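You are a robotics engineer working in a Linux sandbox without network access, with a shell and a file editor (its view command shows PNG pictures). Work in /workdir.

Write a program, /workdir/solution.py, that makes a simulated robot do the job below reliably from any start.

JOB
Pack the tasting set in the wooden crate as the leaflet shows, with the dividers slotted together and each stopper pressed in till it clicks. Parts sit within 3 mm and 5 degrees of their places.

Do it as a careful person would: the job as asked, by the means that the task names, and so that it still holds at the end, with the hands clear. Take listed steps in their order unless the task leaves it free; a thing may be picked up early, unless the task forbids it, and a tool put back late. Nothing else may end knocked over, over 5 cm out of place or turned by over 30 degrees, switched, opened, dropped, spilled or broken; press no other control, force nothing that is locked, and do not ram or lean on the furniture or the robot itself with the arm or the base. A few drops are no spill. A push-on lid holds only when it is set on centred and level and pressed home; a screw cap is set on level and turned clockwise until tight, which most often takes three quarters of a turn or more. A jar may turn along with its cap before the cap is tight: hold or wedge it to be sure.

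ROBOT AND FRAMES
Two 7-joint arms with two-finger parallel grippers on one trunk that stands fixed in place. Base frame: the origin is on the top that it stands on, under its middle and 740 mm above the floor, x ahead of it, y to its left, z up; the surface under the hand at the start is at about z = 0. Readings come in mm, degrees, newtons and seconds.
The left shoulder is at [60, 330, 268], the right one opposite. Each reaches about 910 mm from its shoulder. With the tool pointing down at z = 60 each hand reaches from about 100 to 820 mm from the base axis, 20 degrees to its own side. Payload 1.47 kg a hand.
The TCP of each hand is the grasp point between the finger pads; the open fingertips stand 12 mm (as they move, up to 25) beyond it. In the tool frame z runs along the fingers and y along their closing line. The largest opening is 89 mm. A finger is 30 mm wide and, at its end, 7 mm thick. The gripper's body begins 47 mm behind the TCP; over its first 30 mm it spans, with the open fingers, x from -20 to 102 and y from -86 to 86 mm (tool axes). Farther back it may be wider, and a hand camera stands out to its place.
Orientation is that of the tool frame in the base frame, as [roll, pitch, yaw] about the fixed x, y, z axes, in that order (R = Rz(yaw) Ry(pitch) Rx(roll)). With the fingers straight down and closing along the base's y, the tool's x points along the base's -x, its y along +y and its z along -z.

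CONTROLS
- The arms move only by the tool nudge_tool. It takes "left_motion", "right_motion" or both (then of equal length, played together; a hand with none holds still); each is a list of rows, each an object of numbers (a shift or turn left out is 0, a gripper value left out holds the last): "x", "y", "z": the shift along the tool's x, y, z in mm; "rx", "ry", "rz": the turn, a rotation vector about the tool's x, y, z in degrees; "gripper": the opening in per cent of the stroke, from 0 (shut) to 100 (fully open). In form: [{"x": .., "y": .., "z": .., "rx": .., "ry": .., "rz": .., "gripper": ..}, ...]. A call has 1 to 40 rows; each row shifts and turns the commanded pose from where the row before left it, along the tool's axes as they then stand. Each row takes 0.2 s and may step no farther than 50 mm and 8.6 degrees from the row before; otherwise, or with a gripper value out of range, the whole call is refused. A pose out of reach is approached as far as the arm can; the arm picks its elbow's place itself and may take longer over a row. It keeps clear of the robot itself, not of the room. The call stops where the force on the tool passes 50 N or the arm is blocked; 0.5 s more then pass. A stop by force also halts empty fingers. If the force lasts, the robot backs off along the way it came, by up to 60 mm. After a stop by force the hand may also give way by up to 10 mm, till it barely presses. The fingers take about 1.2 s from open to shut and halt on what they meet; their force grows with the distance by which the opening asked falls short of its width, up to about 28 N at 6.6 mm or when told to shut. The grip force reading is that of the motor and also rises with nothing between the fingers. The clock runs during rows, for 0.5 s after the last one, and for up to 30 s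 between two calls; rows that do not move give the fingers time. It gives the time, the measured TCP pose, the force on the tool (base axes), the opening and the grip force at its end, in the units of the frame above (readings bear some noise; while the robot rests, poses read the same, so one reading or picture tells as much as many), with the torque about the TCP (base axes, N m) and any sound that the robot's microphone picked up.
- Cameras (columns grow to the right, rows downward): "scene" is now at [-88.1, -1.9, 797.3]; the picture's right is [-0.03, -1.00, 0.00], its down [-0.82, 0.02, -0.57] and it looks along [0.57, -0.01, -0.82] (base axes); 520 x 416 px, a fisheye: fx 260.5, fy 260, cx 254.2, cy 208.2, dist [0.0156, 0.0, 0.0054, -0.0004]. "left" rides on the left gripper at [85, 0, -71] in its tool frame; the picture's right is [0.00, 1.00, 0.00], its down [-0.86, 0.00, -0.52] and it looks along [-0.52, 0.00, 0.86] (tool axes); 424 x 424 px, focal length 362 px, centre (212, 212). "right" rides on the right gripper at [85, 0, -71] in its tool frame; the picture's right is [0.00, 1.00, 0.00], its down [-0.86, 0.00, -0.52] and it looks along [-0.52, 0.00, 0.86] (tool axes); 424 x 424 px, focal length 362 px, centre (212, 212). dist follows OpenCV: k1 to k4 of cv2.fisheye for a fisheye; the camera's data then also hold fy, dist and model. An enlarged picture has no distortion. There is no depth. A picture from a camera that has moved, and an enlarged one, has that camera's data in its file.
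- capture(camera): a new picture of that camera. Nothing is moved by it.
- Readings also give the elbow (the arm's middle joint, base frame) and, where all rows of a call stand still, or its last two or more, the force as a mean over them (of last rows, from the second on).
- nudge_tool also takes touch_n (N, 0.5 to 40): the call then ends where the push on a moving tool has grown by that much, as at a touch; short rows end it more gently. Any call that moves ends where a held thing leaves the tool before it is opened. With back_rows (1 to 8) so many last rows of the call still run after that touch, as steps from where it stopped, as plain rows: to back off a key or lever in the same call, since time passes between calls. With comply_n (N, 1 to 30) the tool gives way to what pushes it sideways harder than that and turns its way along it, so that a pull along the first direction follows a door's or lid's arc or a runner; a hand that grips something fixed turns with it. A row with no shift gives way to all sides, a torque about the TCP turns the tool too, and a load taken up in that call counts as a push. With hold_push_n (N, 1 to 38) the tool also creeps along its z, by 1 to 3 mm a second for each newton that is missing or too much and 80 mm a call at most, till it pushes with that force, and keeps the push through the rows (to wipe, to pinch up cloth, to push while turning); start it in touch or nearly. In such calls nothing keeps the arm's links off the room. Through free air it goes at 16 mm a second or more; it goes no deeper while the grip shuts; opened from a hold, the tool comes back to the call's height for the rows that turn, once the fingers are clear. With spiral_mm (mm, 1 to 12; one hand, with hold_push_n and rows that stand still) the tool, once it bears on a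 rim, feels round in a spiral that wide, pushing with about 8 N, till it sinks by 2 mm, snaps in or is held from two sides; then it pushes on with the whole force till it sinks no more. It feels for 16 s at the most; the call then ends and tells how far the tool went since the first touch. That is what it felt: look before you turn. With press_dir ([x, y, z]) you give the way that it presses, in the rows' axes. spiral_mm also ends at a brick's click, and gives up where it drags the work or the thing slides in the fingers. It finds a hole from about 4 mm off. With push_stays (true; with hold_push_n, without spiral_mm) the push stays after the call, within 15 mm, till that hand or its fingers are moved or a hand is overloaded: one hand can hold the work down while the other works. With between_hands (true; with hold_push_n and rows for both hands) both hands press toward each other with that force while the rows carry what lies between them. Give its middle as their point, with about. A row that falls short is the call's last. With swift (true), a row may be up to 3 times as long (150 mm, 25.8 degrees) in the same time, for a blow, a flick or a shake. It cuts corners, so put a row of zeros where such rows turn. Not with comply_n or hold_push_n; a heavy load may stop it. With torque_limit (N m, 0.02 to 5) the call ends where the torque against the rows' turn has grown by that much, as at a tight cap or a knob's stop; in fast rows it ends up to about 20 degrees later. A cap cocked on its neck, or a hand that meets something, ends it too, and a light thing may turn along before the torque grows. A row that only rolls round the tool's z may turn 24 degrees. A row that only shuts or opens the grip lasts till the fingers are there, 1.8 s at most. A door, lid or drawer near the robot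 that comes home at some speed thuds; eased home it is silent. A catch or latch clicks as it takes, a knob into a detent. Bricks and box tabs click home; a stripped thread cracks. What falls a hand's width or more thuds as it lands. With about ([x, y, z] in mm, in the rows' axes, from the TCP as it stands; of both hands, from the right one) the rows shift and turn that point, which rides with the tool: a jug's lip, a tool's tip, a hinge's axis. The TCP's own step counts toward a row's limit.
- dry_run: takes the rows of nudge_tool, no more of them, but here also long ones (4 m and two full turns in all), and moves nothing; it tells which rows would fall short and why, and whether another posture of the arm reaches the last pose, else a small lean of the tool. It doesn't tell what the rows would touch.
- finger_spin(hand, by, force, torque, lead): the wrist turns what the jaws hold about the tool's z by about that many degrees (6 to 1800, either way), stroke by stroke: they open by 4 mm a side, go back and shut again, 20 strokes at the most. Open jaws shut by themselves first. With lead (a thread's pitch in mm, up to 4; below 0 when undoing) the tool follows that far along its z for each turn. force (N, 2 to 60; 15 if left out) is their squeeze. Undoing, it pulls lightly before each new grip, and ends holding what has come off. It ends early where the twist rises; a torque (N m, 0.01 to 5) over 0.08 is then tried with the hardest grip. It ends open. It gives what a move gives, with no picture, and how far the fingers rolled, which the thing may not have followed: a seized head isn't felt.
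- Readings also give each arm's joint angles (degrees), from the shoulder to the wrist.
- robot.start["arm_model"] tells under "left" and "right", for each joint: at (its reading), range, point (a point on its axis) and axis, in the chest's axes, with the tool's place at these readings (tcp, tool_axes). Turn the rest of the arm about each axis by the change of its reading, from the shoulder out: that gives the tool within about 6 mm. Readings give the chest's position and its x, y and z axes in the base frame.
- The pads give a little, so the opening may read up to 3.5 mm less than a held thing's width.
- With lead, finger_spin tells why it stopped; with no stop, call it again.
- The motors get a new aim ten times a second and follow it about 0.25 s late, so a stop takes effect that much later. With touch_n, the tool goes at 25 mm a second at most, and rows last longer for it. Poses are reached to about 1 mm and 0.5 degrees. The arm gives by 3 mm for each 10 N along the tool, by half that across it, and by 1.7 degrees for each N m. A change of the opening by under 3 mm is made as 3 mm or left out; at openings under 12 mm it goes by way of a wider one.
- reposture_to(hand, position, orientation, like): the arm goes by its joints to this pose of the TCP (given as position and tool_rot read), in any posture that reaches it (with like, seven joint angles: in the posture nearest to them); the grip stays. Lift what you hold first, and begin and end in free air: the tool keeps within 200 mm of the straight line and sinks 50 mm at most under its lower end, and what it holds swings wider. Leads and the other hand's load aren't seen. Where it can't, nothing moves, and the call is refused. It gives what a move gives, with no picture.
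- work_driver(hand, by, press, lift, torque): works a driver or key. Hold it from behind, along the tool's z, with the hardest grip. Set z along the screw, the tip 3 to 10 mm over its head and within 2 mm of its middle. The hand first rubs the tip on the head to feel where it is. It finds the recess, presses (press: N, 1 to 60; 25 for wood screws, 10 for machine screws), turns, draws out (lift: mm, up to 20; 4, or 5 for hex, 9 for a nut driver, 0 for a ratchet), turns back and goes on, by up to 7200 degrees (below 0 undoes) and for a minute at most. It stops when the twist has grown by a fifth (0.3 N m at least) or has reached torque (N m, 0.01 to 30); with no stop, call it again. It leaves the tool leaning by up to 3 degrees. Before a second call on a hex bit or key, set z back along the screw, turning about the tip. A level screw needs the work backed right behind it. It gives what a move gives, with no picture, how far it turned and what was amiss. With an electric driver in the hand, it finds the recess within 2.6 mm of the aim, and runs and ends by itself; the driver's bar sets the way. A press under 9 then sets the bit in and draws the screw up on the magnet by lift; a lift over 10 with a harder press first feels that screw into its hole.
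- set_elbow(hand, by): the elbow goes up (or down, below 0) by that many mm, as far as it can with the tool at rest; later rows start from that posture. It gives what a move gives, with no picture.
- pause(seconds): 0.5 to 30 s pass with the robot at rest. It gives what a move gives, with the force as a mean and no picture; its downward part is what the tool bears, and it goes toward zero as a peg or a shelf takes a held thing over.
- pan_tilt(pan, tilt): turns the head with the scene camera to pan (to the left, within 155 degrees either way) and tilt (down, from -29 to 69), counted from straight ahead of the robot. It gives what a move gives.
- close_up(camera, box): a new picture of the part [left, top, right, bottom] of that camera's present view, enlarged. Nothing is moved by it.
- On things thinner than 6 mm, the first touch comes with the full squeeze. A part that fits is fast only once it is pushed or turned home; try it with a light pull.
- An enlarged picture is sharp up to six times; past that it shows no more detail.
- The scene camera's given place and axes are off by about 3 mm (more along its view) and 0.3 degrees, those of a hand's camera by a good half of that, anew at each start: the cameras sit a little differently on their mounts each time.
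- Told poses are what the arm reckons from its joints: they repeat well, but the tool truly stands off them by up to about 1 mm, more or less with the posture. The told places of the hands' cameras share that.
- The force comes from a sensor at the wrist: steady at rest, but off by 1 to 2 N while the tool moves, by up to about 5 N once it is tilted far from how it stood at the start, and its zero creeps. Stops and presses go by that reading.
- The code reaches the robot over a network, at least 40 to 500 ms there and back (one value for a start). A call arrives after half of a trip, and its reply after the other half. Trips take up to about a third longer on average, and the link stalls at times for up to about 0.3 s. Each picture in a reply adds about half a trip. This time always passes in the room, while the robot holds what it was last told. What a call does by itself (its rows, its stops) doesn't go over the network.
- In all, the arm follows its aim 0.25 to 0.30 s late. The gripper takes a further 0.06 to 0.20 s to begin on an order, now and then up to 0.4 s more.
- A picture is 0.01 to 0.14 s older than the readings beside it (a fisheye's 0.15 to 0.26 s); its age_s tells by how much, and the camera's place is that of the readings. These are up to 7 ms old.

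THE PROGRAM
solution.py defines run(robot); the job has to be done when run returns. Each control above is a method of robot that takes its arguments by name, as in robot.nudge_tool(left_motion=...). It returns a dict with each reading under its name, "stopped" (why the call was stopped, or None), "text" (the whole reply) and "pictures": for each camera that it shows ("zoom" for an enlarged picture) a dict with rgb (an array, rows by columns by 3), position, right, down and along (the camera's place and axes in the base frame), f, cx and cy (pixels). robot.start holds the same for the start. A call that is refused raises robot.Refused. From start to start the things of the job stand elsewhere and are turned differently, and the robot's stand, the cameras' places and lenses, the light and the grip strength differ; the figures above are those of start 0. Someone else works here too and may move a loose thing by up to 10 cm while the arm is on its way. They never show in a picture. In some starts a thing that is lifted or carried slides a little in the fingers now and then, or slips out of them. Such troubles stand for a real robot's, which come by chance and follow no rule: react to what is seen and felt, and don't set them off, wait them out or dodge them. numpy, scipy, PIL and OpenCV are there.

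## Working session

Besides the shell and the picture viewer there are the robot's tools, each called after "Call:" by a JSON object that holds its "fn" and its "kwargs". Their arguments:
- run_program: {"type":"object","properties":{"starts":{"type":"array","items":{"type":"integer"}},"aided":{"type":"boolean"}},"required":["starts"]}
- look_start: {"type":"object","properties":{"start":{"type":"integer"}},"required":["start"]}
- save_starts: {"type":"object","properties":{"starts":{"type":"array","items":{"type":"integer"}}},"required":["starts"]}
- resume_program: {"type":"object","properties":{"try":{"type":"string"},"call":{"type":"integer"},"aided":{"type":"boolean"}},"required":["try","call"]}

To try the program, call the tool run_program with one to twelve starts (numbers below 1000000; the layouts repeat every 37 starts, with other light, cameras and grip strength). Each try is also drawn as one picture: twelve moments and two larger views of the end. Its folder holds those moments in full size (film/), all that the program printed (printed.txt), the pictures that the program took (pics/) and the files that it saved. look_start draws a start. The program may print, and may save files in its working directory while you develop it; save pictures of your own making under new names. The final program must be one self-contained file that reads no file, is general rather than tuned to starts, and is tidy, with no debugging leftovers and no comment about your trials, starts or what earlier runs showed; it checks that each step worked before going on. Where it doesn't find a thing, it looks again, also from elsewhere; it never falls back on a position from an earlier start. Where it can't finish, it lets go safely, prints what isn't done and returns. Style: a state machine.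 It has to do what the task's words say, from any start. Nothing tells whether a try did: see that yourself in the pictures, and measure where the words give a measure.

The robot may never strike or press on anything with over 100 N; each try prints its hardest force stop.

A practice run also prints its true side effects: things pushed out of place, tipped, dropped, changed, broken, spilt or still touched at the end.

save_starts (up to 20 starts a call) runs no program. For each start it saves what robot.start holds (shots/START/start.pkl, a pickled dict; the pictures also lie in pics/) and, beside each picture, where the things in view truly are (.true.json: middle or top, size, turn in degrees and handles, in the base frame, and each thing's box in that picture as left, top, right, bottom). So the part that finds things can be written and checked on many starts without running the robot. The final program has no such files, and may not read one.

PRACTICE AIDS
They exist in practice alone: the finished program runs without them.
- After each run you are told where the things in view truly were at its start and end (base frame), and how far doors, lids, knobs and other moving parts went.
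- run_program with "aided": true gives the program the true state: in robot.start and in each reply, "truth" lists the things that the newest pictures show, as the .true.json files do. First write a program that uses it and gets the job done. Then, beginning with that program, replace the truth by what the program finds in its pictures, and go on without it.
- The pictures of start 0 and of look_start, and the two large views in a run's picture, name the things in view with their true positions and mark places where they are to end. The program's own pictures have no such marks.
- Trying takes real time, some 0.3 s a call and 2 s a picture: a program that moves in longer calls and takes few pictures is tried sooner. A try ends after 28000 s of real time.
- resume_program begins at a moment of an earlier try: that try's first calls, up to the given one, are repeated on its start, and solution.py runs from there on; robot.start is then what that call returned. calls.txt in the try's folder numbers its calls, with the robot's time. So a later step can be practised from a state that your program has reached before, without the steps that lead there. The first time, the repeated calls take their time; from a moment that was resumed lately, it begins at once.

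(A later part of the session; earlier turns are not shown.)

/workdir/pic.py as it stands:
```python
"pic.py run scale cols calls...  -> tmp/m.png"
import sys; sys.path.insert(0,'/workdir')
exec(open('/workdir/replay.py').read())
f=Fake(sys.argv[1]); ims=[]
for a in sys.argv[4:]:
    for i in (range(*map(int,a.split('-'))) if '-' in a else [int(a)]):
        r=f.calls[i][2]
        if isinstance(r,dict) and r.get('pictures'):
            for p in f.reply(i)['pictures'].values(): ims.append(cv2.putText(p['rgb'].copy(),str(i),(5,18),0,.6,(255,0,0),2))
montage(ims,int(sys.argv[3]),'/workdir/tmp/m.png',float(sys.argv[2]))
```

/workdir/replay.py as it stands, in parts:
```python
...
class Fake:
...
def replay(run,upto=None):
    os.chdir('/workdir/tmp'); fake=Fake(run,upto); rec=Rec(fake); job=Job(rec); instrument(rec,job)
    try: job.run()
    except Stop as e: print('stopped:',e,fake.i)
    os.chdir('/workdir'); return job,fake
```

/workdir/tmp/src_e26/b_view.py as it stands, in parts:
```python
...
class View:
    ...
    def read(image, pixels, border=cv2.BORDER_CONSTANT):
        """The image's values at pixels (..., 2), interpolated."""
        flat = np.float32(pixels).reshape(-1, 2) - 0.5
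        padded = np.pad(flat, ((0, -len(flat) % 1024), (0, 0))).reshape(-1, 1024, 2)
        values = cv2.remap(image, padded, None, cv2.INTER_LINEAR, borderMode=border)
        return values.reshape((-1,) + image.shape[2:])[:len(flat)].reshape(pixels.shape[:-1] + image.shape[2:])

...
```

```bash
cd /workdir && awk -F/ '($1+0>=1108 && $1+0<=1400)' runs/035_start95/log.txt | cut -c1-200 | grep -v "crate\|mat \|fit take_stock\|STATE\|drift\|offset" | head -50; python3 pic.py 035_start95 0.7 4 1115-1130 1195-1220
```

```text
1108/1790   plan orange glass [ 220.6 -255.8   39. ] ax [0.0, 0.0, 1.0] left b0 w44 c0/6/11 lean 0/0 way [0. 0. 1.] to orange glass [259.  -49.1  46. ] ax [0.0, 0.0, 1.0]
1113/1804   REPOSTURE right
1114/1804   DRY left hand would fall short: row 34 (row 34: the arm would meet the other arm; short by 17.0 mm and 2.0 degrees; no clear posture reaches the last pose from here; it does with the tool 
1114/1804   NO WAY [ 220.6 -255.8  150.2]
1114/1804   plan orange glass [ 220.6 -255.8   39. ] ax [0.0, 0.0, 1.0] left b0 w44 c0/8/11 lean 0/0 way [0. 0. 1.] to orange glass [259.  -49.1  46. ] ax [0.0, 0.0, 1.0]
1115/1804   DRY left hand would fall short: row 34 (row 34: the arm would meet the other arm; short by 3.0 mm and 0.0 degrees; no clear posture reaches the last pose from here; it does with the tool t
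1115/1804   NO WAY [ 220.6 -255.8  150.2]
1115/1804   plan orange glass [ 220.6 -255.8   39. ] ax [0.0, 0.0, 1.0] left b0 w44 c0/9/11 lean 0/0 way [0. 0. 1.] to orange glass [259.  -49.1  46. ] ax [0.0, 0.0, 1.0]
1116/1804   DRY left hand would fall short: row 34 (row 34: the arm would meet the other arm; short by 18.0 mm and 1.0 degrees; no clear posture reaches the last pose from here; it does with the tool 
1116/1804   NO WAY [ 220.6 -255.8  150.2]
1116/1804   plan orange glass [ 220.6 -255.8   39. ] ax [0.0, 0.0, 1.0] left b0 w44 c0/10/11 lean 0/0 way [0. 0. 1.] to orange glass [259.  -49.1  46. ] ax [0.0, 0.0, 1.0]
1117/1804   DRY left hand would fall short: row 34 (row 34: the arm would meet the other arm; short by 7.0 mm and 2.0 degrees; no clear posture reaches the last pose from here; it does with the tool t
1117/1804   NO WAY [ 220.6 -255.8  150.2]
1117/1804   plan orange glass [ 220.6 -255.8   39. ] ax [0.0, 0.0, 1.0] right b15 w44 c1/12/4 lean 15/15 way [0. 0. 1.] to orange glass [ 500. -460.   31.] ax [0.0, 0.0, 1.0]
1125/1830   fit track orange glass [ 220.  -256.3   39. ] ax [0.0, 0.0, 1.0] moved [-0.6 -0.5  0. ] 0deg q0.65 err [ -39.  -263.3   -6. ] tilt 0
1128/1837   gap 0.0
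1129/1839 TROUBLE take the fingers didn't get hold of the orange glass
1137/1854   REPOSTURE right
1172/1908   identify 8 views; unseen [] 
1172/1908   plan orange glass [ 281.  -235.8   39. ] ax [0.0, 0.0, 1.0] left b0 w44 c0/2/11 lean 0/0 way [0. 0. 1.] to orange glass [259.  -48.1  46. ] ax [0.0, 0.0, 1.0]
1178/1927   REPOSTURE right
1187/1945   fit track orange glass [ 280.2 -236.5   39. ] ax [0.0, 0.0, 1.0] moved [-0.8 -0.8  0. ] 0deg q0.62 err [  21.2 -243.5   -6. ] tilt 0
1190/1953   gap 42.0
1195/1957   DRY left hand would fall short: row 1, 2, 3, 4, 5, 6 (row 1: the arm would meet the other arm; short by 75.0 mm and 0.0 degrees; another posture of the arm reaches the last pose)
1196/1957   DRY left hand would fall short: row 1 (row 1: the arm would meet the other arm; short by 140.0 mm and 0.0 degrees; another posture of the arm reaches the last pose)
1197/1961   REPOSTURE left
1210/1988   REPOSTURE left
1218/2003   HELD orange glass [257.2 -39.2 123. ] ax [-0.0, -0.0, 1.0] changed 7.3 err [ -0.8 -55.2  78. ] tilt 0 gap 41.3
1219/2003 TROUBLE carry the orange glass can't be put there as it is held
1228/2021   lower 0.2 xy [ 0.5 -0.1] F [-1.4, -1.1, -0.5]
1231/2026   plan orange glass [ 365. -235.   39.] ax [0.0, 0.0, 1.0] right b0 w44 c0/1/10 lean 0/0 way [0. 0. 1.] to orange glass [257.3 -39.1  46. ] ax [0.0, 0.0, 1.0]
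1238/2046   REPOSTURE left
1245/2055   fit track orange glass [ 365.  -233.6   39. ] ax [0.0, 0.0, 1.0] moved [-0.   1.4  0. ] 0deg q0.64 err [ 107.  -249.6   -6. ] tilt 0
1248/2062   gap 42.0
1263/2083   lower -0.1 xy [-0.   0.7] F [-1.5, 0.4, 2.0]
1269/2089   plan blue glass [  91.8 -212.    30. ] ax [0.0, 0.0, 1.0] right b-30 w44 c1/10/7 lean 30/30 way [0. 0. 1.] to blue glass [ 260. -220.   40.] ax [0.0, 0.0, 1.0]
1276/2101   fit track blue glass [  91.5 -213.1   30. ] ax [0.0, 0.0, 1.0] moved [-0.3 -1.   0. ] 0deg q0.32 err [-0.5 -1.1  0. ] tilt 0
1277/2101   fit track blue glass [  91.8 -212.    30. ] ax [0.0, 0.0, 1.0] moved [0. 0. 0.] 0deg q0.00 err [-0.2 -0.   0. ] tilt 0
1277/2101 TROUBLE take the blue glass isn't seen where it was
1284/2117   REPOSTURE right
1316/2168   identify 8 views; unseen []
1316/2168   plan blue glass [  92.  -211.6   30. ] ax [0.0, 0.0, 1.0] right b-30 w44 c1/14/7 lean 30/30 way [0. 0. 1.] to blue glass [ 260. -220.   40.] ax [0.0, 0.0, 1.0]
1323/2186   fit track blue glass [  91.8 -213.3   30. ] ax [0.0, 0.0, 1.0] moved [-0.2 -1.7  0. ] 0deg q0.49 err [-0.2 -1.3  0. ] tilt 0
1328/2195   gap 42.7
1341/2212   lower 0.3 xy [ 0.7 -0.4] F [-1.5, 0.7, 1.9]
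1344/2216   plan blue glass [ 260. -220.   39.] ax [0.0, 0.0, 1.0] left b0 w44 c0/2/10 lean 0/0 way [0. 0. 1.] to blue glass [371.1 -41.   46. ] ax [0.0, 0.0, 1.0]
1349/2229   REPOSTURE right
1350/2229   DRY left hand would fall short: row 34 (row 34: the arm would meet the other arm; short by 10.0 mm and 3.0 degrees; no clear posture reaches the last pose from here; it does with the tool 
1350/2229   NO WAY [ 260.  -220.   150.2]
1350/2229   plan blue glass [ 260. -220.   39.] ax [0.0, 0.0, 1.0] left b0 w44 c0/5/10 lean 0/0 way [0. 0. 1.] to blue glass [371.1 -41.   46. ] ax [0.0, 0.0, 1.0]
```

View /workdir/tmp/m.png

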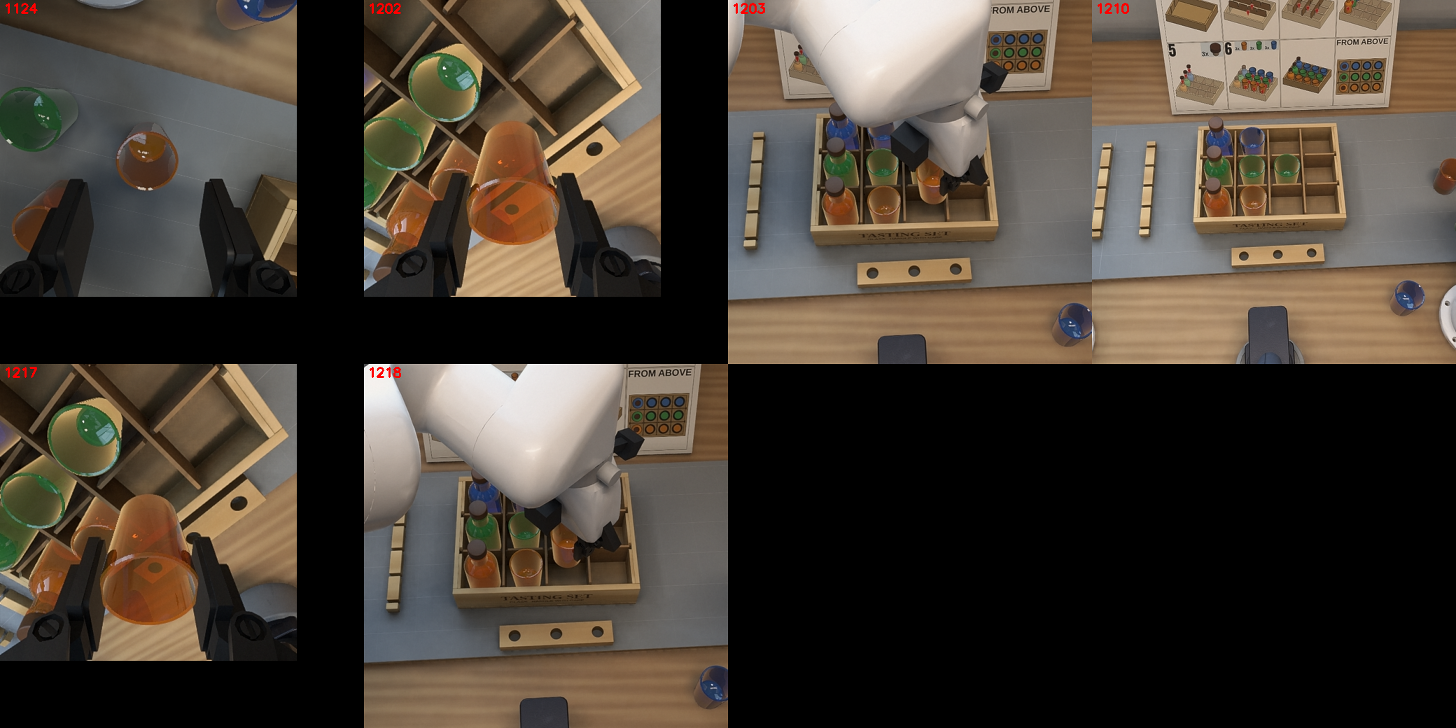

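```bash
cd /workdir && awk -F/ '($1+0>=150 && $1+0<=1450)' runs/035_start107/log.txt | cut -c1-215 | grep -v "mat \|fit take_stock\|STATE\|drift\|offset\|REPOSTURE\|identify\|  rack\|find_crate" | awk '!/crate/ || /survey/' | head -120
```

```text
150/289   plan long divider [404.7 348.5   9. ] yaw -89.8 left b0 w3 c0/0/0 lean 0/0 way [0. 0. 1.] to long divider [416.6  83.4  63. ] yaw -95.5
157/295   div long divider [405.1 348.4   9. ] yaw -89.7 q [0.34, 0.51] err [ 0.1  0.4 -0.5] tilt 0
160/302   gap 2.9
166/309 TROUBLE carry stopped in row 11 (left hand): the held thing left the tool; the commanded pose is now the measured one
205/374   crate survey [388.5  86.5] -95.6 q0.62 [array([388.,  86.])]
270/514   fallen long divider mid [435.2 204.1  76.4] tilt 11 along [-0.01, 0.98, -0.19] 055.7 true [435.0, 259.0, 67.0] tilt 19 q0.41
286/544   fallen long divider mid [349.  304.3  43.7] tilt 139 along [-0.01, -1.0, 0.03] 100.0 true [435.0, 259.0, 67.0] tilt 19 q0.39
302/574   fallen long divider mid [304.6  80.7  68.6] tilt 32 along [-0.09, -1.0, -0.0] 063.9 true [360.0, 89.0, 38.0] tilt 0 q0.45
302/574   plan long divider [292.8  81.8  49.4] yaw -95.3 left b0 w3 c0/9/3 lean 32/0 way [ 0.5 -0.   0.9] to long divider [416.8  83.8  63. ] yaw -95.6
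310/588   refit long divider mid [305.   81.9  68.6] tilt 32 along [-0.1, -1.0, -0.0] 063.3 true [360.0, 89.0, 38.0] tilt 0 by [0.5 1.3 0. ] 0deg q0.32
313/595   gap 0.0
314/596 TROUBLE take the fingers didn't get hold of the long divider
356/665   crate survey [388.9  86.5] -95.6 q0.62 [array([388.,  86.])]
415/791   fallen long divider mid [359.2  89.7  36.7] tilt 2 along [-0.11, -0.99, 0.02] 001.7 true [360.0, 89.0, 38.0] tilt 0 q0.64
415/791   plan long divider [359.6  89.2  14.2] yaw -96.2 None
415/791   rescue None
415/791   rescue None
415/791 TROUBLE choose nothing of this step can be reached
457/874   crate survey [388.5  86.6] -95.6 q0.62 [array([388.,  86.])]
517/992   fallen long divider mid [354.5  91.4  45.4] tilt 121 along [-0.15, -0.98, 0.09] 009.5 true [360.0, 89.0, 38.0] tilt 0 q0.42
534/1026   fallen long divider mid [314.   83.5  69.2] tilt 69 along [-0.1, -1.0, -0.0] 055.8 true [360.0, 89.0, 38.0] tilt 0 q0.28
550/1064   fallen long divider mid [467.4  91.7  63.3] tilt 78 along [0.09, 1.0, -0.01] 110.4 true [360.0, 89.0, 38.0] tilt 0 q0.44
565/1094   fallen long divider mid [449.2 274.8  43.8] tilt 101 along [0.07, -0.98, 0.19] 031.5 true [435.0, 259.0, 67.0] tilt 19 q0.37
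565/1094   plan long divider [489.3  89.7  58.6] yaw 84.8 None
565/1094   rescue left w45 c3/4/5 tool [477.3 143.3  87.1] z [-0.21, 0.01, -0.98] way [0. 0. 1.]
573/1110   refit long divider mid [467.4  90.   63.3] tilt 78 along [0.09, 1.0, -0.01] 110.4 true [360.0, 89.0, 38.0] tilt 0 by [ 0.1 -1.7  0. ] 0deg q0.27
573/1110 TROUBLE take the fallen long divider isn't seen where it was
615/1182   crate survey [388.6  86.6] -95.5 q0.62 [array([388.,  86.])]
668/1294   fallen long divider mid [464.8  68.6  61. ] tilt 88 along [0.1, 1.0, -0.0] 109.2 true [360.0, 89.0, 38.0] tilt 0 q0.42
681/1323   fallen long divider mid [354.7  90.1  45.4] tilt 122 along [-0.09, -1.0, -0.01] 009.2 true [360.0, 89.0, 38.0] tilt 0 q0.50
694/1350   fallen long divider mid [358.5  90.1  37.8] tilt 2 along [-0.09, -1.0, -0.0] 001.9 true [360.0, 89.0, 38.0] tilt 0 q0.68
694/1350   plan long divider [359.1  90.1  15.3] yaw -95.2 None
694/1350   rescue None
694/1350   rescue None
694/1350 TROUBLE choose nothing of this step can be reached
737/1433   crate survey [388.7  86.7] -95.6 q0.62 [array([388.,  86.])]
795/1551   fallen long divider mid [349.3  86.2  48.8] tilt 5 along [-0.09, -1.0, -0.01] 015.4 true [360.0, 89.0, 38.0] tilt 0 q0.39
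811/1580   fallen long divider mid [465.6  68.8  61.4] tilt 89 along [0.1, 1.0, 0.0] 110.0 true [360.0, 89.0, 38.0] tilt 0 q0.44
828/1616   fallen long divider mid [370.6 496.5  24.8] tilt 133 along [-1.0, -0.01, 0.01] 249.7 true [435.0, 259.0, 67.0] tilt 19 q0.33
828/1616   plan long divider [488.   66.6  61. ] yaw 84.3 None
828/1616   rescue left w45 c3/4/5 tool [471.1 120.4  86.5] z [-0.02, 0.0, -1.0] way [0. 0. 1.]
834/1630   refit long divider mid [464.9  69.6  61.4] tilt 89 along [0.09, 1.0, 0.0] 109.2 true [360.0, 89.0, 38.0] tilt 0 by [-0.7  0.8  0. ] 0deg q0.37
838/1638   felt 6.2
839/1640   gap 7.9
840/1642 TROUBLE take the fingers didn't get hold of the long divider
883/1709   crate survey [378.5  86.8] -95.2 q0.61 [array([378.,  86.])]
949/1847   fallen long divider mid [457.8  93.9  62.2] tilt 85 along [0.09, 1.0, -0.0] 110.5 true [350.0, 90.0, 38.0] tilt 0 q0.40
964/1880   fallen long divider mid [322.7  99.7  22. ] tilt 90 along [-0.09, -1.0, -0.0] 033.1 true [350.0, 90.0, 38.0] tilt 0 q0.40
982/1919   fallen long divider mid [327.8 499.8  19.5] tilt 117 along [-1.0, -0.02, 0.03] 265.1 true [428.0, 259.0, 67.0] tilt 19 q0.34
982/1919   plan long divider [480.1  91.8  60.3] yaw 84.6 None
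982/1919   rescue left w45 c3/4/5 tool [455.   42.   87.3] z [-0.08, 0.0, -1.0] way [0. 0. 1.]
988/1934   refit long divider mid [457.   88.9  62.2] tilt 85 along [0.09, 1.0, -0.0] 109.7 true [350.0, 90.0, 38.0] tilt 0 by [-0.8 -5.   0. ] 0deg q0.26
988/1934 TROUBLE take the fallen long divider isn't seen where it was
1032/2008   crate survey [378.4  87.1] -95.2 q0.61 [array([378.,  86.])]
1089/2127   fallen long divider mid [454.8  69.9  61.5] tilt 87 along [0.09, 1.0, -0.0] 109.3 true [350.0, 90.0, 38.0] tilt 0 q0.44
1105/2160   fallen long divider mid [321.3  82.   21.2] tilt 90 along [-0.09, -1.0, -0.0] 034.2 true [350.0, 90.0, 38.0] tilt 0 q0.43
1122/2197   fallen long divider mid [327.9 497.9  23.1] tilt 124 along [-1.0, -0.02, 0.03] 262.7 true [428.0, 259.0, 67.0] tilt 19 q0.33
1122/2197   plan long divider [477.2  67.9  60.2] yaw 84.9 None
1122/2197   rescue left w45 c3/4/5 tool [451.6  18.   86.5] z [-0.06, 0.01, -1.0] way [0. 0. 1.]
1130/2215   refit long divider mid [455.   70.2  61.5] tilt 87 along [0.08, 1.0, -0.0] 109.4 true [350.0, 90.0, 38.0] tilt 0 by [0.2 0.3 0. ] 1deg q0.37
1135/2224   felt 5.4
1136/2226   gap 7.9
1137/2228 TROUBLE take the fingers didn't get hold of the long divider
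1182/2305   crate survey [367.8  86.7] -94.8 q0.59 [array([367.,  86.])]
1239/2425   fallen long divider mid [446.2  93.6  60.3] tilt 95 along [0.09, 1.0, -0.0] 109.6 true [339.0, 89.0, 38.0] tilt 0 q0.39
1257/2460   fallen long divider mid [393.5 258.6  49.8] tilt 96 along [-0.19, -0.94, 0.29] 004.4 true [395.0, 257.0, 46.0] tilt 92 q0.62
1257/2460   plan long divider [415.5 254.9  52.1] yaw -101.2 None
1257/2460   rescue left w45 c3/5/5 tool [382.6 217.2  88.5] z [0.05, -0.3, -0.95] way [0. 0. 1.]
1265/2477   refit long divider mid [394.7 258.1  49.8] tilt 96 along [-0.2, -0.94, 0.29] 004.0 true [395.0, 257.0, 46.0] tilt 92 by [ 1.3 -0.6  0. ] 1deg q0.73
1269/2486   felt 5.3
1270/2487 TROUBLE take stopped in row 1 (left hand): the held thing left the tool; the commanded pose is now the measured one
1315/2560   crate survey [368.1  86.5] -94.9 q0.60 [array([368.,  86.])]
1375/2680   fallen long divider mid [399.8 259.9  46.9] tilt 90 along [-0.13, -0.94, 0.31] 001.5 true [399.0, 259.0, 46.0] tilt 91 q0.85
1375/2680   plan long divider [422.1 257.   47.1] yaw -97.6 None
1375/2680   rescue left w45 c3/4/5 tool [394.1 218.4  86.6] z [-0.03, -0.3, -0.95] way [0. 0. 1.]
1382/2695   refit long divider mid [399.7 260.3  46.9] tilt 90 along [-0.13, -0.94, 0.31] 001.7 true [399.0, 259.0, 46.0] tilt 91 by [-0.1  0.4  0. ] 0deg q0.93
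1387/2704   felt 5.8
1388/2706   gap 44.8
1406/2731   refit long divider mid [339.3  -1.8 257.4] tilt 46 along [0.53, -0.85, 0.04] 002.6 true [337.0, -3.0, 257.0] tilt 45 by [-0.9 -1.3 -2.7] 3deg q0.42
1412/2745   gap 3.2
1441/2811   lower 40.6 xy [0.2 0.3] F [-0.2, 0.3, 1.0]
1442/2812   shift [-0. -0. -4.] [397.   83.  101.7] F [-1.6 -3.1  5.4]
1443/2813   shift [-0.7 -1.5  3.8] [396.3  82.  103.6] F [0.1 0.8 0.8]
1445/2820   sink -1.2
```

```bash
cd /workdir && cat src/f_dividers.py; python3 pic.py 035_start107 0.75 4 240-303
```

```text
# ---------------------------------------------------------------- dividers

LONG, SHORT, DIVIDER_HEIGHT, DIVIDER_THICKNESS = 231.0, 166.0, 45.0, 3.0
SLOT_WIDTH, SLOT_MOUTH = 4.2, 10.0
RACK_AT = np.array([-265.0, 0, 0])       # about there, in the mat's frame
RAIL_HALF, RAIL_HEIGHT, RAIL_OFFSET, RACK_PITCH = np.array([8.0, 92.0]), 12.0, 40.0, 40.0
RACK_SLOTS = RACK_PITCH * np.arange(-2, 3)
RAIL_EDGES = mirrored(rectangle(RAIL_HALF, RAIL_HEIGHT, 4) + [RAIL_OFFSET, 0, 0, 0, 0, 0], 0)
DIVIDER_FIT = 0.2    # the score of a standing divider that is really there
FALLEN_FIT = 0.3     # and of a fallen one; twice that leaves no doubt


def top_edges(length, spacing):
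    """The long edges of a divider's top. Its frame lies at the middle of its foot, with x along it."""
    edges = mirrored(line((-length / 2, DIVIDER_THICKNESS / 2, DIVIDER_HEIGHT),
                          (length / 2, DIVIDER_THICKNESS / 2, DIVIDER_HEIGHT), Y, spacing), 1)
    from_slot = np.abs(edges[:, :1] - [-PITCH, 0, PITCH]).min(1)
    return edges[from_slot > SLOT_MOUTH / 2] if length == LONG else edges


def divider_score(views, length, p, R, mm):
    """How clearly a standing divider shows: by its bright top, and by its ends against the mat."""
    x, top = length / 2, DIVIDER_HEIGHT
    tips = mirrored(line((x, -1, top), (x, 1, top), X, 0.7), 0)
    ends = mirrored(line((x, 0, 8), (x, 0, top), X, 4), 0)
    return (0.6 * bright_steps(views, top_edges(length, 4 * max(mm, 2)), p, R, min(mm, 2))
            + 0.15 * bright_steps(views, tips, p, R, mm) - 0.25 * grey_steps(views, ends, p, R, mm))


@dataclass(eq=False)
class Divider:
    length: float
    pose: Pose
    fallen: bool = False

    def __str__(self):
        return "long divider" if self.length == LONG else "short divider"

    @property
    def p(self):
        return self.pose.p

    @property
    def middle(self):
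        return self.pose.out(DIVIDER_HEIGHT / 2 * Z)

    def frames(self, _):
        return self.pose.R @ about_z(np.array([0, math.pi]))

    def moved(self, pose):
        return replace(self, pose=pose @ self.pose)

    def skin(self, margin=0.0):
        half = self.length / 2 + margin
        return self.pose.out(box_points((-half, half), (-margin, margin), (-margin, DIVIDER_HEIGHT + margin), 15))

    def distance(self, points):
        return box_distance(self.pose.into(points) - DIVIDER_HEIGHT / 2 * Z,
                            np.array([self.length, DIVIDER_THICKNESS, DIVIDER_HEIGHT]) / 2)


def fit_divider(views, divider, sizes=(2.0, 0.8)):
    pose, value = fit_flat(lambda p, R, mm: divider_score(views, divider.length, p, R, mm),
                           as_row(divider.pose), MAT_TOP, sizes, 100)
    return replace(divider, pose=pose), value


def find_rails(views, mat):
    """The frame of the rack, from its two rails and the tops of the dividers in its slots."""
    tops = np.vstack([top_edges(SHORT, 16) + [0, slot, 0, 0, 0, 0] for slot in RACK_SLOTS])

    def score(p, R, mm):
        return bright_steps(views, RAIL_EDGES, p, R, mm) + 1.5 * bright_steps(views, tops, p, R, min(mm, 2))
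    x, y, _ = mat.out(RACK_AT)
    row = grid_search(lambda rows: score(*flat_poses(rows, MAT_TOP), 3), x + np.arange(-45, 46, 1.5),
                      y + np.arange(-24, 25, 3), mat.yaw + np.radians([-1.5, 0, 1.5]))
    return fit_flat(score, row, MAT_TOP, (3, 1.5, 0.8), 90)[0]


def fit_in_slot(views, rack, slot, length):
    """The divider of this length that fits best in a slot of the rack, and its score."""
    along, across, _ = grid_search(lambda rows: divider_score(views, length, rack.out(rows), np.tile(rack.R, (len(rows), 1, 1)), 3),
                                   np.arange(-60, 61, 3.0), slot + np.arange(-4.5, 5, 1.5), [0.0])
    divider, value = fit_divider(views, Divider(length, rack @ flat_pose(along, across, 0, 0)))
    return divider, value * (abs(rack.into(divider.p)[1] - slot) < 7)


def find_dividers(views, rack, lengths):
    """Those of the dividers of these lengths that stand in the rack. A long one also fits as a short one, so it gets a lead."""
    fits = [{length: fit_in_slot(views, rack, slot, length) for length in set(lengths)} for slot in RACK_SLOTS]
    gains = np.array([[fit[length][1] + 0.06 * (length == LONG) - DIVIDER_FIT for length in lengths] for fit in fits]).clip(0)
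    return [fits[i][lengths[k]][0] for i, k in zip(*linear_sum_assignment(gains, maximize=True)) if gains[i, k] > 0]


def shows_seated(view, divider):
    """Whether the top of a divider shows where it is when seated."""
    p = divider.p + np.arange(-2, 2.1, 0.5)[:, None] * divider.pose.R[:, 1]
    return bright_steps([view], top_edges(divider.length, 6), p, np.tile(divider.pose.R, (len(p), 1, 1)), 1.5).max() > 0.3


@lru_cache(None)
def face_marks(length, spacing):
    """Around a divider's middle: its outline, the sides of its slots, and points all over its face."""
    a, b = length / 2, DIVIDER_HEIGHT / 2
    slots, up = ([-PITCH, 0, PITCH], 1) if length == LONG else ([-PITCH / 2, PITCH / 2], -1)
    return (np.vstack([mirrored(line((5 - a, 0, b), (a - 5, 0, b), Z, spacing), 2),
                       mirrored(line((a, 0, 6 - b), (a, 0, b - 6), X, spacing / 3), 0)]),
            np.vstack([line((x + side * SLOT_WIDTH / 2, 0, 3 * up), (x + side * SLOT_WIDTH / 2, 0, 15 * up), -side * X, 4)
                       for x in slots for side in (-1, 1)]),
            np.array([(x, 0, z * up) for x in np.linspace(10 - a, a - 10, round(length / spacing / 1.5)) for z in (-15, -5, 14)
                      if z < 0 or np.abs(x - np.array(slots)).min() > 9]))


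def fallen_score(views, length, p, R, mm):
    """How clearly a divider shows with its middle at these poses: as a plain wooden face with an outline and slots."""
    outline, slots, face = face_marks(length, 6 * max(mm, 1.5))
    total = 0
    for view in views:
        blur, reach = reach_for(view, p[0], mm)
        for edges, weight in [(outline, 1.0)] + [(slots, 0.6)] * (mm < 3):
            total = total + weight * strength(view.steps(view.colour(blur), *placed(edges, p, R), reach)).mean(1)
        pixels = view.project(face @ R.swapaxes(-1, -2) + p[:, None])
        colour, grey, seen = (view.read(image, pixels) for image in (view.colour(min(blur, 1.6)), view.greyness(blur), view.free))
        plain = (colour * seen[..., None]).sum(1, keepdims=True) / seen.sum(1).clip(1e-6)[:, None, None]
        total = total - ((0.6 * strength(colour - plain) + 0.5 * grey) * seen).mean(1)
    return total / len(views)


def fit_fallen(views, divider, shift, swing, sizes=(2.5, 1.5, 0.8)):
    """Fit a divider in any pose. It may shift by about each row of shift and swing by about each row of swing."""
    def poses(rows):
        return divider.middle + rows[:, :len(shift)] @ shift, turn(rows[:, len(shift):] @ swing) @ divider.pose.R
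    row = np.zeros(len(shift) + len(swing))
    for k, mm in enumerate(sizes):
        row, value = maximise(lambda rows: fallen_score(views, divider.length, *poses(rows), mm) - 0.003 * (rows ** 2).sum(1),
                              row, np.full(len(row), 0.5 ** k), 8, 20 * len(row))
    (p,), (R,) = poses(row[None])
    seen = replace(divider, pose=Pose(p - DIVIDER_HEIGHT / 2 * R[:, 2], R))
    return seen, value / max(np.mean([view.sees(seen.skin()) for view in views]), 0.6)


def search_fallen(views, near, solid_distance):
    """The best pose of a divider that has fallen near there: many are drawn, and the best ones are bred ever finer."""
    rng, count, arm = np.random.default_rng(0), 100000, near.length / 2
    wide = rng.choice([1.0, 2.5], count)
    rows = np.column_stack([near.middle[:2] + wide[:, None] * rng.normal(0, 30, (count, 2)), rng.uniform(3, RIM + 15, count),
                            rng.uniform(-2.4, 2.4, count), wide * rng.normal(0, 0.1, count),
                            near.pose.yaw + wide ** 2 * rng.normal(0, 0.15, count)])
    body = face_marks(near.length, 16)[0]

    def poses(rows):
        return rows[:, :3], Rotation.from_euler("xyz", rows[:, 3:]).as_matrix()

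    def misfit(p, R):
        """How far it is from resting on something: in it, or above it."""
        return np.abs(solid_distance(placed(body, p, R)[0]).min(1) - DIVIDER_THICKNESS / 2)
    for mm, kept in ((8, 3000), (6, 1500), (4, 600), (2.5, 200), (2, 60), (1.5, 1)):
        values = np.concatenate([fallen_score(views, near.length, *poses(part), mm) - 0.015 * (misfit(*poses(part)) - mm / 2).clip(0)
                                 for part in np.array_split(rows, len(rows) // 4000 + 1)])
        best = rows[np.argsort(-values)[:kept]]
        rows = np.repeat(best, 6, 0)
        rows = np.vstack([best, rows + 0.6 * mm * rng.standard_normal(rows.shape) / [1, 1, 1, 18, arm, arm]])
    (p,), (R,) = poses(best)
    return max((fit_fallen(views, Divider(near.length, Pose(p - DIVIDER_HEIGHT / 2 * side[:, 2], side), True),
                           R.T * [[4], [2], [2]], R.T * [[rad(6)], [rad(1)], [rad(1)]]) for side in (R, R * [1, -1, -1])),
               key=lambda fit: fit[1])


DIVIDER_SEATS = ([Divider(LONG, flat_pose(0, y, CRATE_FLOOR, 0)) for y in (PITCH / 2, -PITCH / 2)]
                 + [Divider(SHORT, flat_pose(x, 0, CRATE_FLOOR, math.pi / 2)) for x in (0, PITCH, -PITCH)])


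def grid_edges(seats):
    """The edges of the crate's rim and of the dividers that sit in it."""
    return np.vstack([CRATE_EDGES] + [np.hstack(placed(top_edges(seat.length, 7), seat.pose.p, seat.pose.R)) for seat in seats])
```

View /workdir/tmp/m.png

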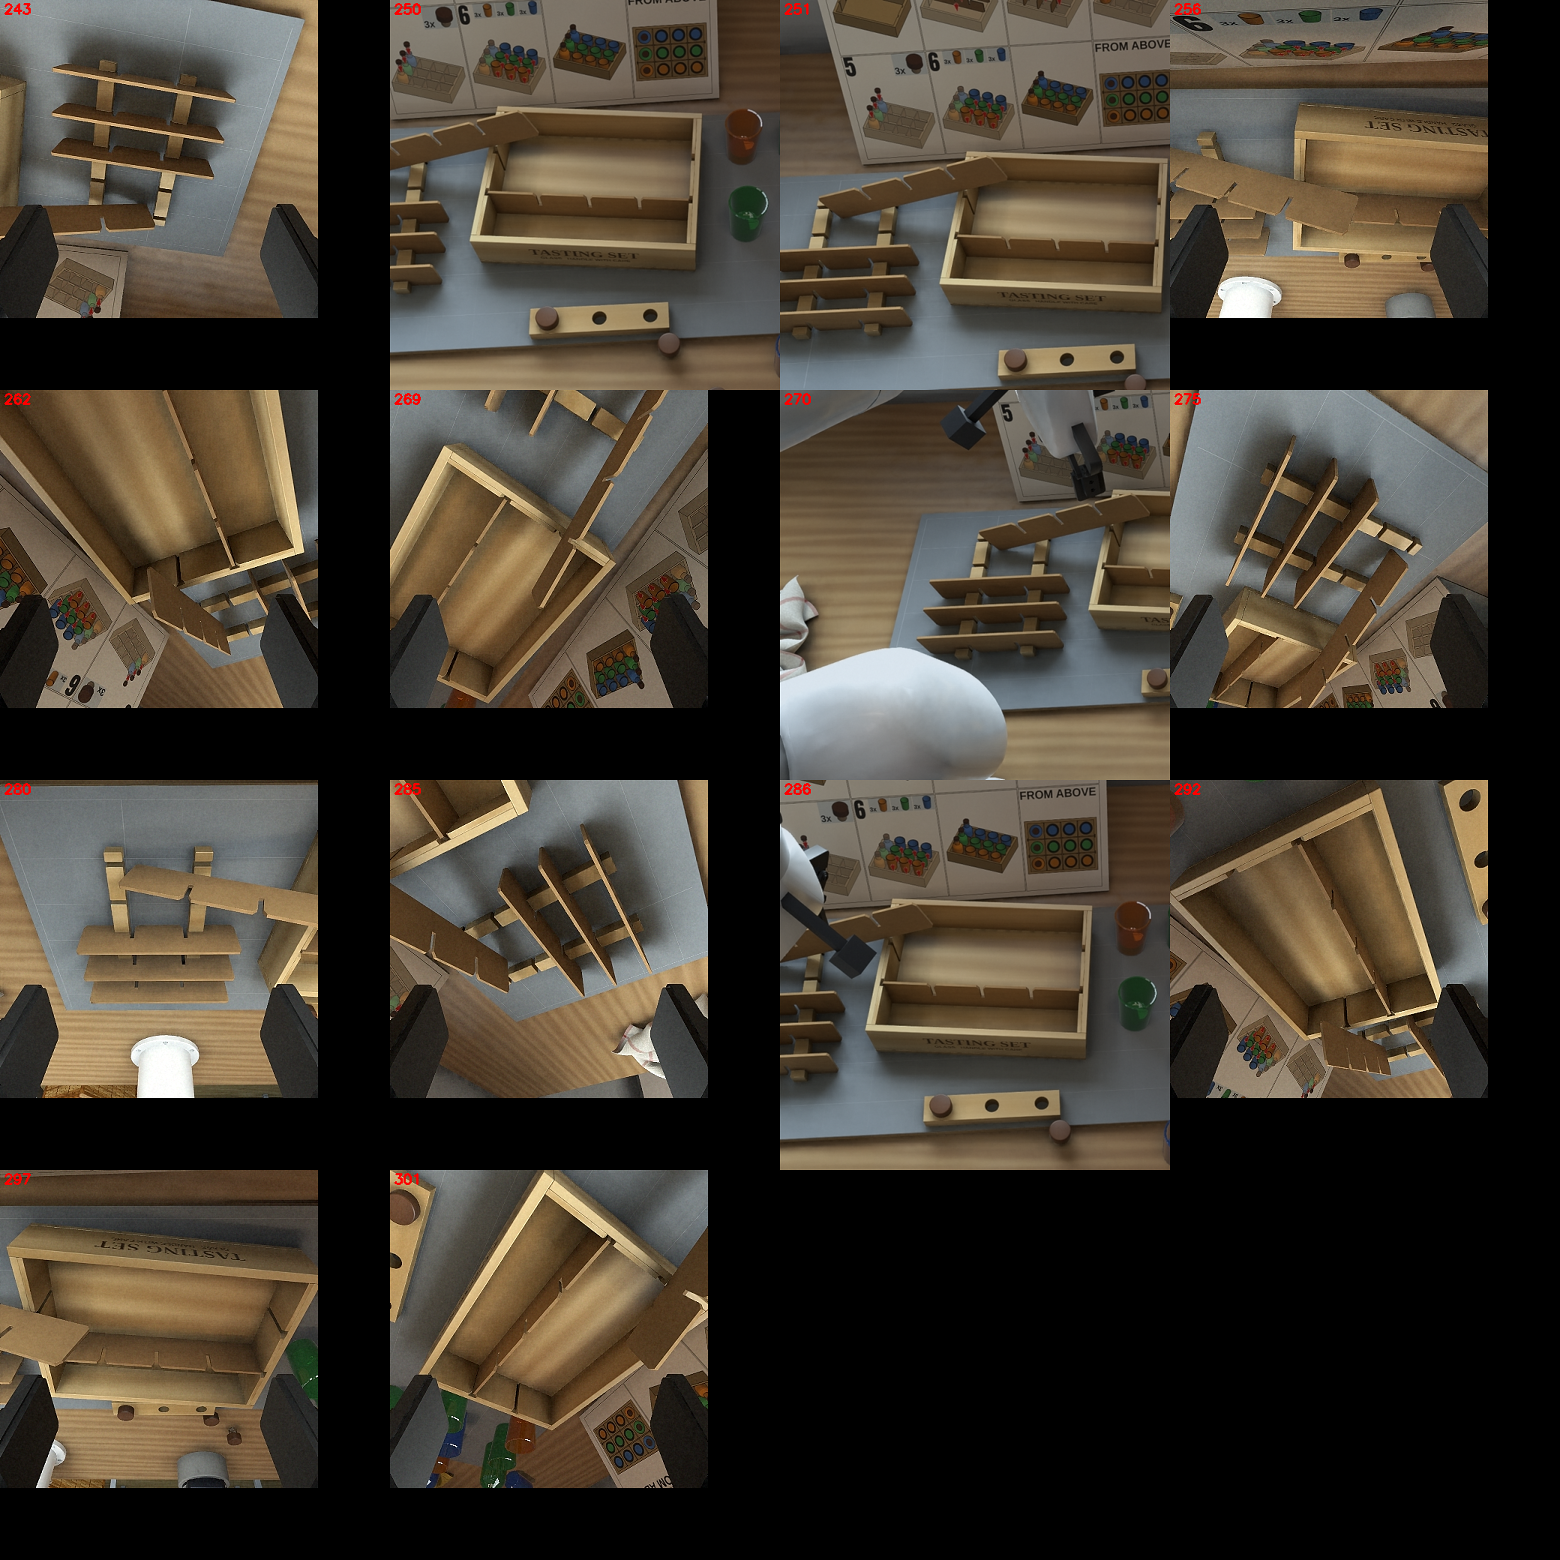

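```bash
cd /workdir && python3 pic.py 035_start107 1.3 3 251 280 275 && cat > tmp/g3.py <<'E'
import sys,os
exec(open('/workdir/replay.py').read())
f=Fake('035_start107')
for i in (251,280,990,1239): 
    for j in range(i,i-30,-1):
        t=[t for t in f.calls[j][2].get('truth') or [] if t['name']=='long divider'] if isinstance(f.calls[j][2],dict) else []
        if t: print(j,t); break
E
python3 tmp/g3.py
```

```text
251 [{'name': 'long divider', 'centre': [435.0, 259.0, 67.0], 'size': [231.0, 3.0, 45.0], 'yaw': -92.0, 'tilt': 19, 'foot_top_z': [8.0, 125.0]}, {'name': 'long divider', 'centre': [360.0, 89.0, 38.0], 'size': [231.0, 3.0, 45.0], 'yaw': -96.0, 'tilt': 0, 'foot_top_z': [15.0, 60.0]}]
280 [{'name': 'long divider', 'centre': [435.0, 259.0, 67.0], 'size': [231.0, 3.0, 45.0], 'yaw': -92.0, 'tilt': 19, 'foot_top_z': [8.0, 125.0]}, {'name': 'long divider', 'centre': [360.0, 89.0, 38.0], 'size': [231.0, 3.0, 45.0], 'yaw': -96.0, 'tilt': 0, 'foot_top_z': [15.0, 60.0]}]
990 [{'name': 'long divider', 'centre': [428.0, 259.0, 67.0], 'size': [231.0, 3.0, 45.0], 'yaw': -96.0, 'tilt': 19, 'foot_top_z': [8.0, 125.0]}, {'name': 'long divider', 'centre': [350.0, 90.0, 38.0], 'size': [231.0, 3.0, 45.0], 'yaw': -95.0, 'tilt': 0, 'foot_top_z': [15.0, 60.0]}]
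1239 [{'name': 'long divider', 'centre': [395.0, 257.0, 46.0], 'size': [231.0, 3.0, 45.0], 'yaw': -103.0, 'tilt': 92, 'foot_top_z': [9.0, 84.0]}, {'name': 'long divider', 'centre': [339.0, 89.0, 38.0], 'size': [231.0, 3.0, 45.0], 'yaw': -95.0, 'tilt': 0, 'foot_top_z': [15.0, 60.0]}]
```

View /workdir/tmp/m.png

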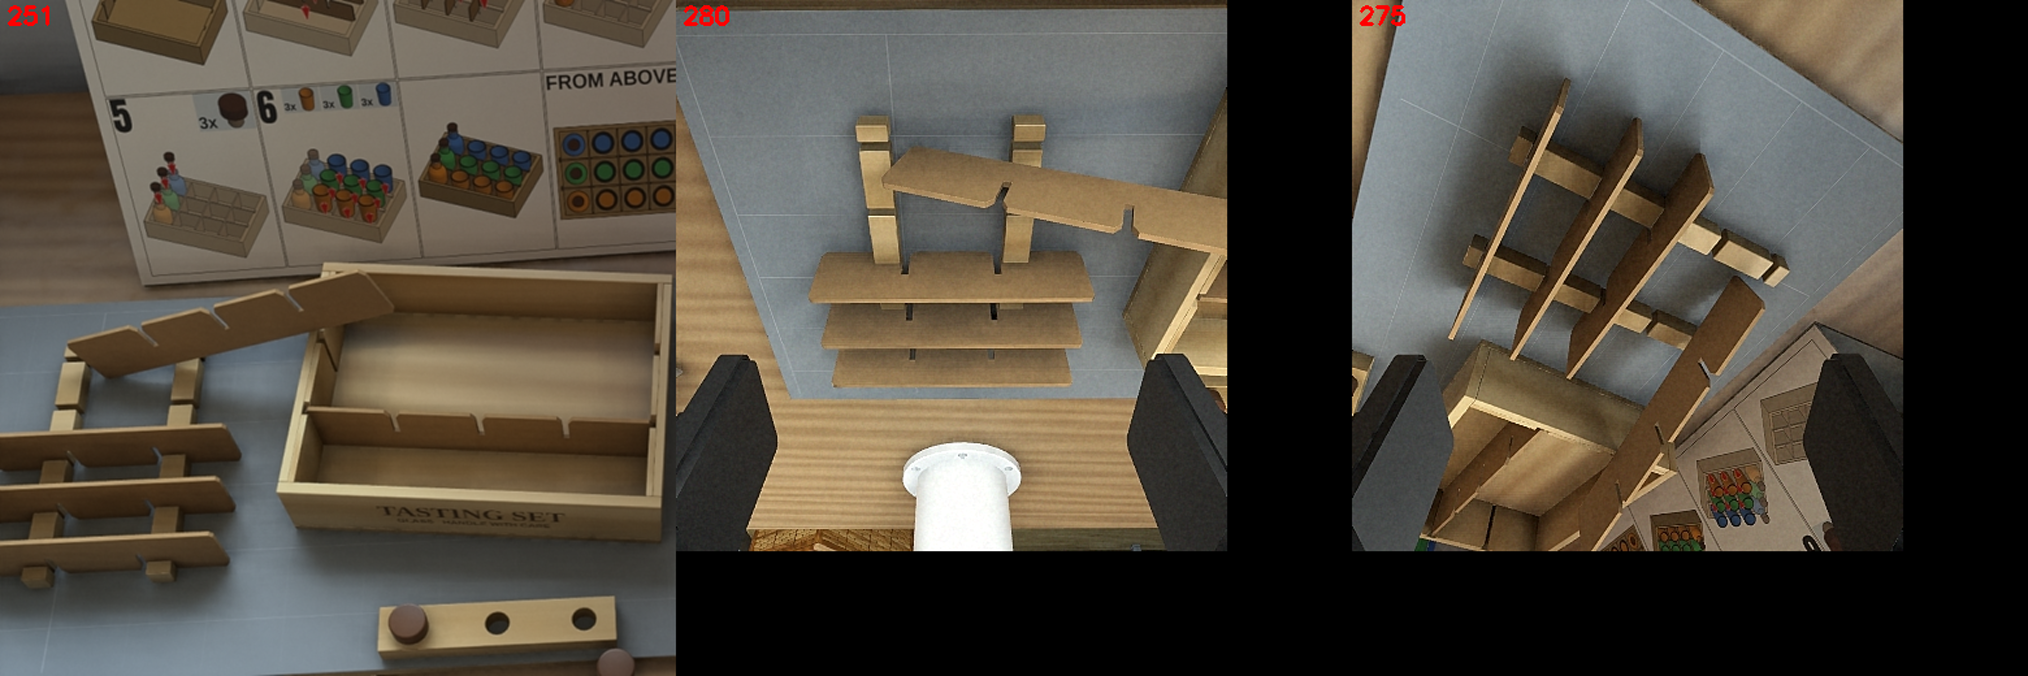

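```bash
cd /workdir && ls -d tmp/src_* tmp/t1*.py tmp/*.pkl; cat tmp/t11.py | head -40; grep -c " fallen " runs/0[23]*/log.txt | grep -v ":0"
```

```text
tmp/cases_023_start0.pkl
tmp/cases_023_start1.pkl
tmp/cases_023_start2.pkl
tmp/cases_023_start4.pkl
tmp/cases_024_start0.pkl
tmp/cases_024_start1.pkl
tmp/cases_024_start3.pkl
tmp/cases_024_start4.pkl
tmp/cases_024_start5.pkl
tmp/cases_024_start6.pkl
tmp/cases_026_start8.pkl
tmp/cases_026_start9.pkl
tmp/ds.pkl
tmp/fallen.pkl
tmp/fix_37.pkl
tmp/fix_40.pkl
tmp/fix_42.pkl
tmp/fix_44.pkl
tmp/fix_47.pkl
tmp/fix_48.pkl
tmp/fix_55.pkl
tmp/fix_56.pkl
tmp/fix_57.pkl
tmp/fix_58.pkl
tmp/fix_63.pkl
tmp/fix_65.pkl
tmp/inhand_035_start101.pkl
tmp/inhand_035_start102.pkl
tmp/inhand_035_start103.pkl
tmp/inhand_035_start104.pkl
tmp/inhand_035_start105.pkl
tmp/inhand_035_start107.pkl
tmp/inhand_035_start109.pkl
tmp/inhand_035_start95.pkl
tmp/src_before_fallen
tmp/src_e14
tmp/src_e26
tmp/t1.py
tmp/t10.py
tmp/t11.py
tmp/t12.py
tmp/t13.py
tmp/t14.py
tmp/t15.py
tmp/t16.py
tmp/t17.py
tmp/t18.py
tmp/t19.py
tmp/w21.pkl
tmp/worlds.pkl
exec(open('/workdir/replay.py').read())
def load_shots(idx,fake):
    out=[]
    for i in idx:
        r=fake.reply(i); cam=fake.calls[i][1]['camera']; pic=list(r['pictures'].values())[0]
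        j=i
        while not (isinstance(fake.calls[j][2],dict) and 'left_position' in fake.calls[j][2]): j-=1
        st=fake.calls[j][2]
        out.append((Shot(cam,pic,{h:np.radians(st[h+'_joint angles']) for h in SIDE},{h:tool(st,h) for h in SIDE},{h:st[h+'_finger_gap'] for h in SIDE})))
    return out
if __name__=='__main__':
    job,fake=replay('026_start7',120)
    vs=job.eyes.calibrate(load_shots([230,237],fake)); w=job.world; w.rack=Pose(w.mat.out([-265,0,9]),w.mat.R)
    print(w.mat.p,w.rack.p)
    k=4; xs=np.arange(-70,70,1/k); ys=np.arange(-120,120,1/k)
    G=np.stack(np.meshgrid(ys,xs),-1)[...,::-1]
    ims=[]
    for v in vs:
        P_=w.rack.out(np.dstack([G,np.full(G.shape[:2],12.)]))
        im=v.at(v.rgb,P_).copy()
        for t in range(-120,120,20): im[:8,int((t+120)*k)]=(255,0,0)
        for t in range(-60,70,20): im[int((t+70)*k),:12]=(255,0,0)
        ims.append(im)
    Image.fromarray(np.hstack(ims)).save('/workdir/tmp/m.png')
runs/028_start1/log.txt:6
runs/028_start15/log.txt:2
runs/028_start17/log.txt:5
runs/028_start19/log.txt:5
runs/028_start6/log.txt:2
runs/028_start7/log.txt:1
runs/028_start8/log.txt:5
runs/029_start1/log.txt:6
runs/029_start15/log.txt:2
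runs/029_start17/log.txt:1
runs/029_start18/log.txt:5
runs/029_start19/log.txt:7
runs/029_start20/log.txt:3
runs/029_start22/log.txt:1
runs/029_start8/log.txt:6
runs/030_start19/log.txt:1
runs/030_start2/log.txt:1
runs/030_start20/log.txt:1
runs/030_start22/log.txt:2
runs/030_start4/log.txt:1
runs/035_start107/log.txt:25
```

```bash
cd /workdir && grep -l "fallen.pkl" tmp/*.py; cat tmp/t12.py; echo ------; cat tmp/t13.py; echo; grep -h " fallen " runs/0{28,29,30}*/log.txt | sed 's/along \[[^]]*\]//' | awk '{print $4,$(NF-7),$(NF-8),$NF}' | tr '\n' ';' | cut -c1-2500
```

```text
tmp/t15.py
tmp/t16.py
__name__='x'
exec(open('/workdir/tmp/t11.py').read())
job,fake=replay('026_start7',120); w=job.world
vs=[job.eyes.develop(load_shots([223],fake)[0])]+job.eyes.calibrate(load_shots([230,237],fake))
w.dividers=find_dividers(vs,w.mat,[SHORT]*3+[LONG]); w.seated=[DIVIDER_SEATS[1]]
w.rack=fit_rack(vs,flat_pose(363,392,9,w.mat.yaw)); print(w.rack.p,np.degrees(w.rack.yaw),[stands_in(w.rack,d) for d in w.dividers])
for v in vs:
    for d in w.dividers: v.hide(d.skin())
t=time.time(); d,q=find_fallen(vs,Divider(LONG,flat_pose(445,398,79,-math.pi/2)),w.support_distance)
print(d.middle,d.pose.R.T.round(2).tolist(),np.degrees(np.arccos(d.pose.R[2,2])),q,time.time()-t)
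M=Pose(d.middle,d.pose.R)
Image.fromarray(np.hstack([draw(v,M.out(np.vstack(face_marks(LONG,6)[:2])[:,:3]),k=2)[:848] for v in vs[1:]])).save('/workdir/tmp/m.png')
------
__name__='x'
exec(open('/workdir/tmp/t11.py').read())
import re
for d in sorted(glob.glob('/workdir/runs/02[67]*')):
    L=open(d+'/log.txt').read().split('\n'); fake=Fake(os.path.basename(d)); 
    class R: start=fake.start; Refused=Exception
    eyes=Eyes(R,Arms(R)); mat=None
    for l in L:
        if '  mat ' in l: mat=[float(x) for x in re.search(r'\[(.*?)\]',l)[1].split()]
        if 'rack [' in l:
            n=int(l.split('/')[0]); idx=[i for i in range(n) if fake.calls[i][0] in('capture','close_up')][-3:]
            sh=load_shots(idx,fake); vs=[eyes.develop(sh[0])]+eyes.calibrate(sh[1:])
            P=np.array([[float(x) for x in m.split()] for m in re.findall(r'divider \[(.*?)\]',l)])
            t=time.time(); r=find_rails(vs,flat_pose(*mat,0,rad(-90)),[Divider(166,flat_pose(*p,rad(-90))) for p in P[-2:]])
            print(d[-12:],r.p[:2],'%.1f'%np.degrees(r.yaw),r.into(P)[:,:2].round().tolist(),'%.1fs'%(time.time()-t))

divider 008.2 62 q0.61;divider 005.0 68 q0.71;divider 002.6 12 q0.59;divider 013.7 100 q0.51;divider 002.4 1 q0.66;divider 000.7 2 q0.67;divider 001.9 58 q0.76;divider 002.5 68 q0.76;divider 030.3 77 q0.46;divider 000.5 26 q0.49;divider 002.2 124 q0.64;divider 102.1 83 q0.45;divider 096.0 98 q0.47;divider 000.8 90 q0.92;divider 032.9 85 q0.64;divider 033.3 92 q0.62;divider 031.0 82 q0.62;divider 032.5 91 q0.62;divider 001.6 70 q0.85;divider 001.8 69 q0.73;divider 001.8 58 q0.74;divider 006.1 52 q0.84;divider 033.8 69 q0.61;divider 034.3 69 q0.58;divider 034.4 69 q0.58;divider 034.3 69 q0.59;divider 000.4 89 q0.90;divider 001.9 91 q0.78;divider 229.7 83 q0.29;divider 001.8 92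 q0.87;divider 000.7 86 q0.73;divider 002.1 94 q0.93;divider 001.4 56 q0.77;divider 000.9 89 q1.02;divider 001.7 87 q0.80;divider 002.3 87 q1.35;divider 001.8 91 q1.26;divider 002.0 90 q1.30;divider 014.1 26 q0.55;divider 001.4 90 q1.24;divider 001.0 90 q1.15;divider 101.8 86 q0.36;divider 000.8 90 q1.06;divider 101.7 85 q0.38;divider 001.1 90 q1.01;divider 087.6 72 q0.30;divider 000.6 90 q1.07;divider 000.9 90 q0.99;divider 000.9 90 q0.99;divider 001.1 91 q0.98;divider 001.0 12 q0.63;divider 006.0 53 q1.06;divider 006.3 53 q0.98;divider 003.0 74 q1.00;divider 003.8 65 q0.95;divider 166.1 83 q0.42;divider 002.2 98 q0.74;divider 001.0 90 q1.16;divider 001.4 91 q0.94;divider 001.0 91 q0.92;divider 001.1 36 q0.53;divider 108.2 98 q0.30;divider 001.3 110 q0.99;
```

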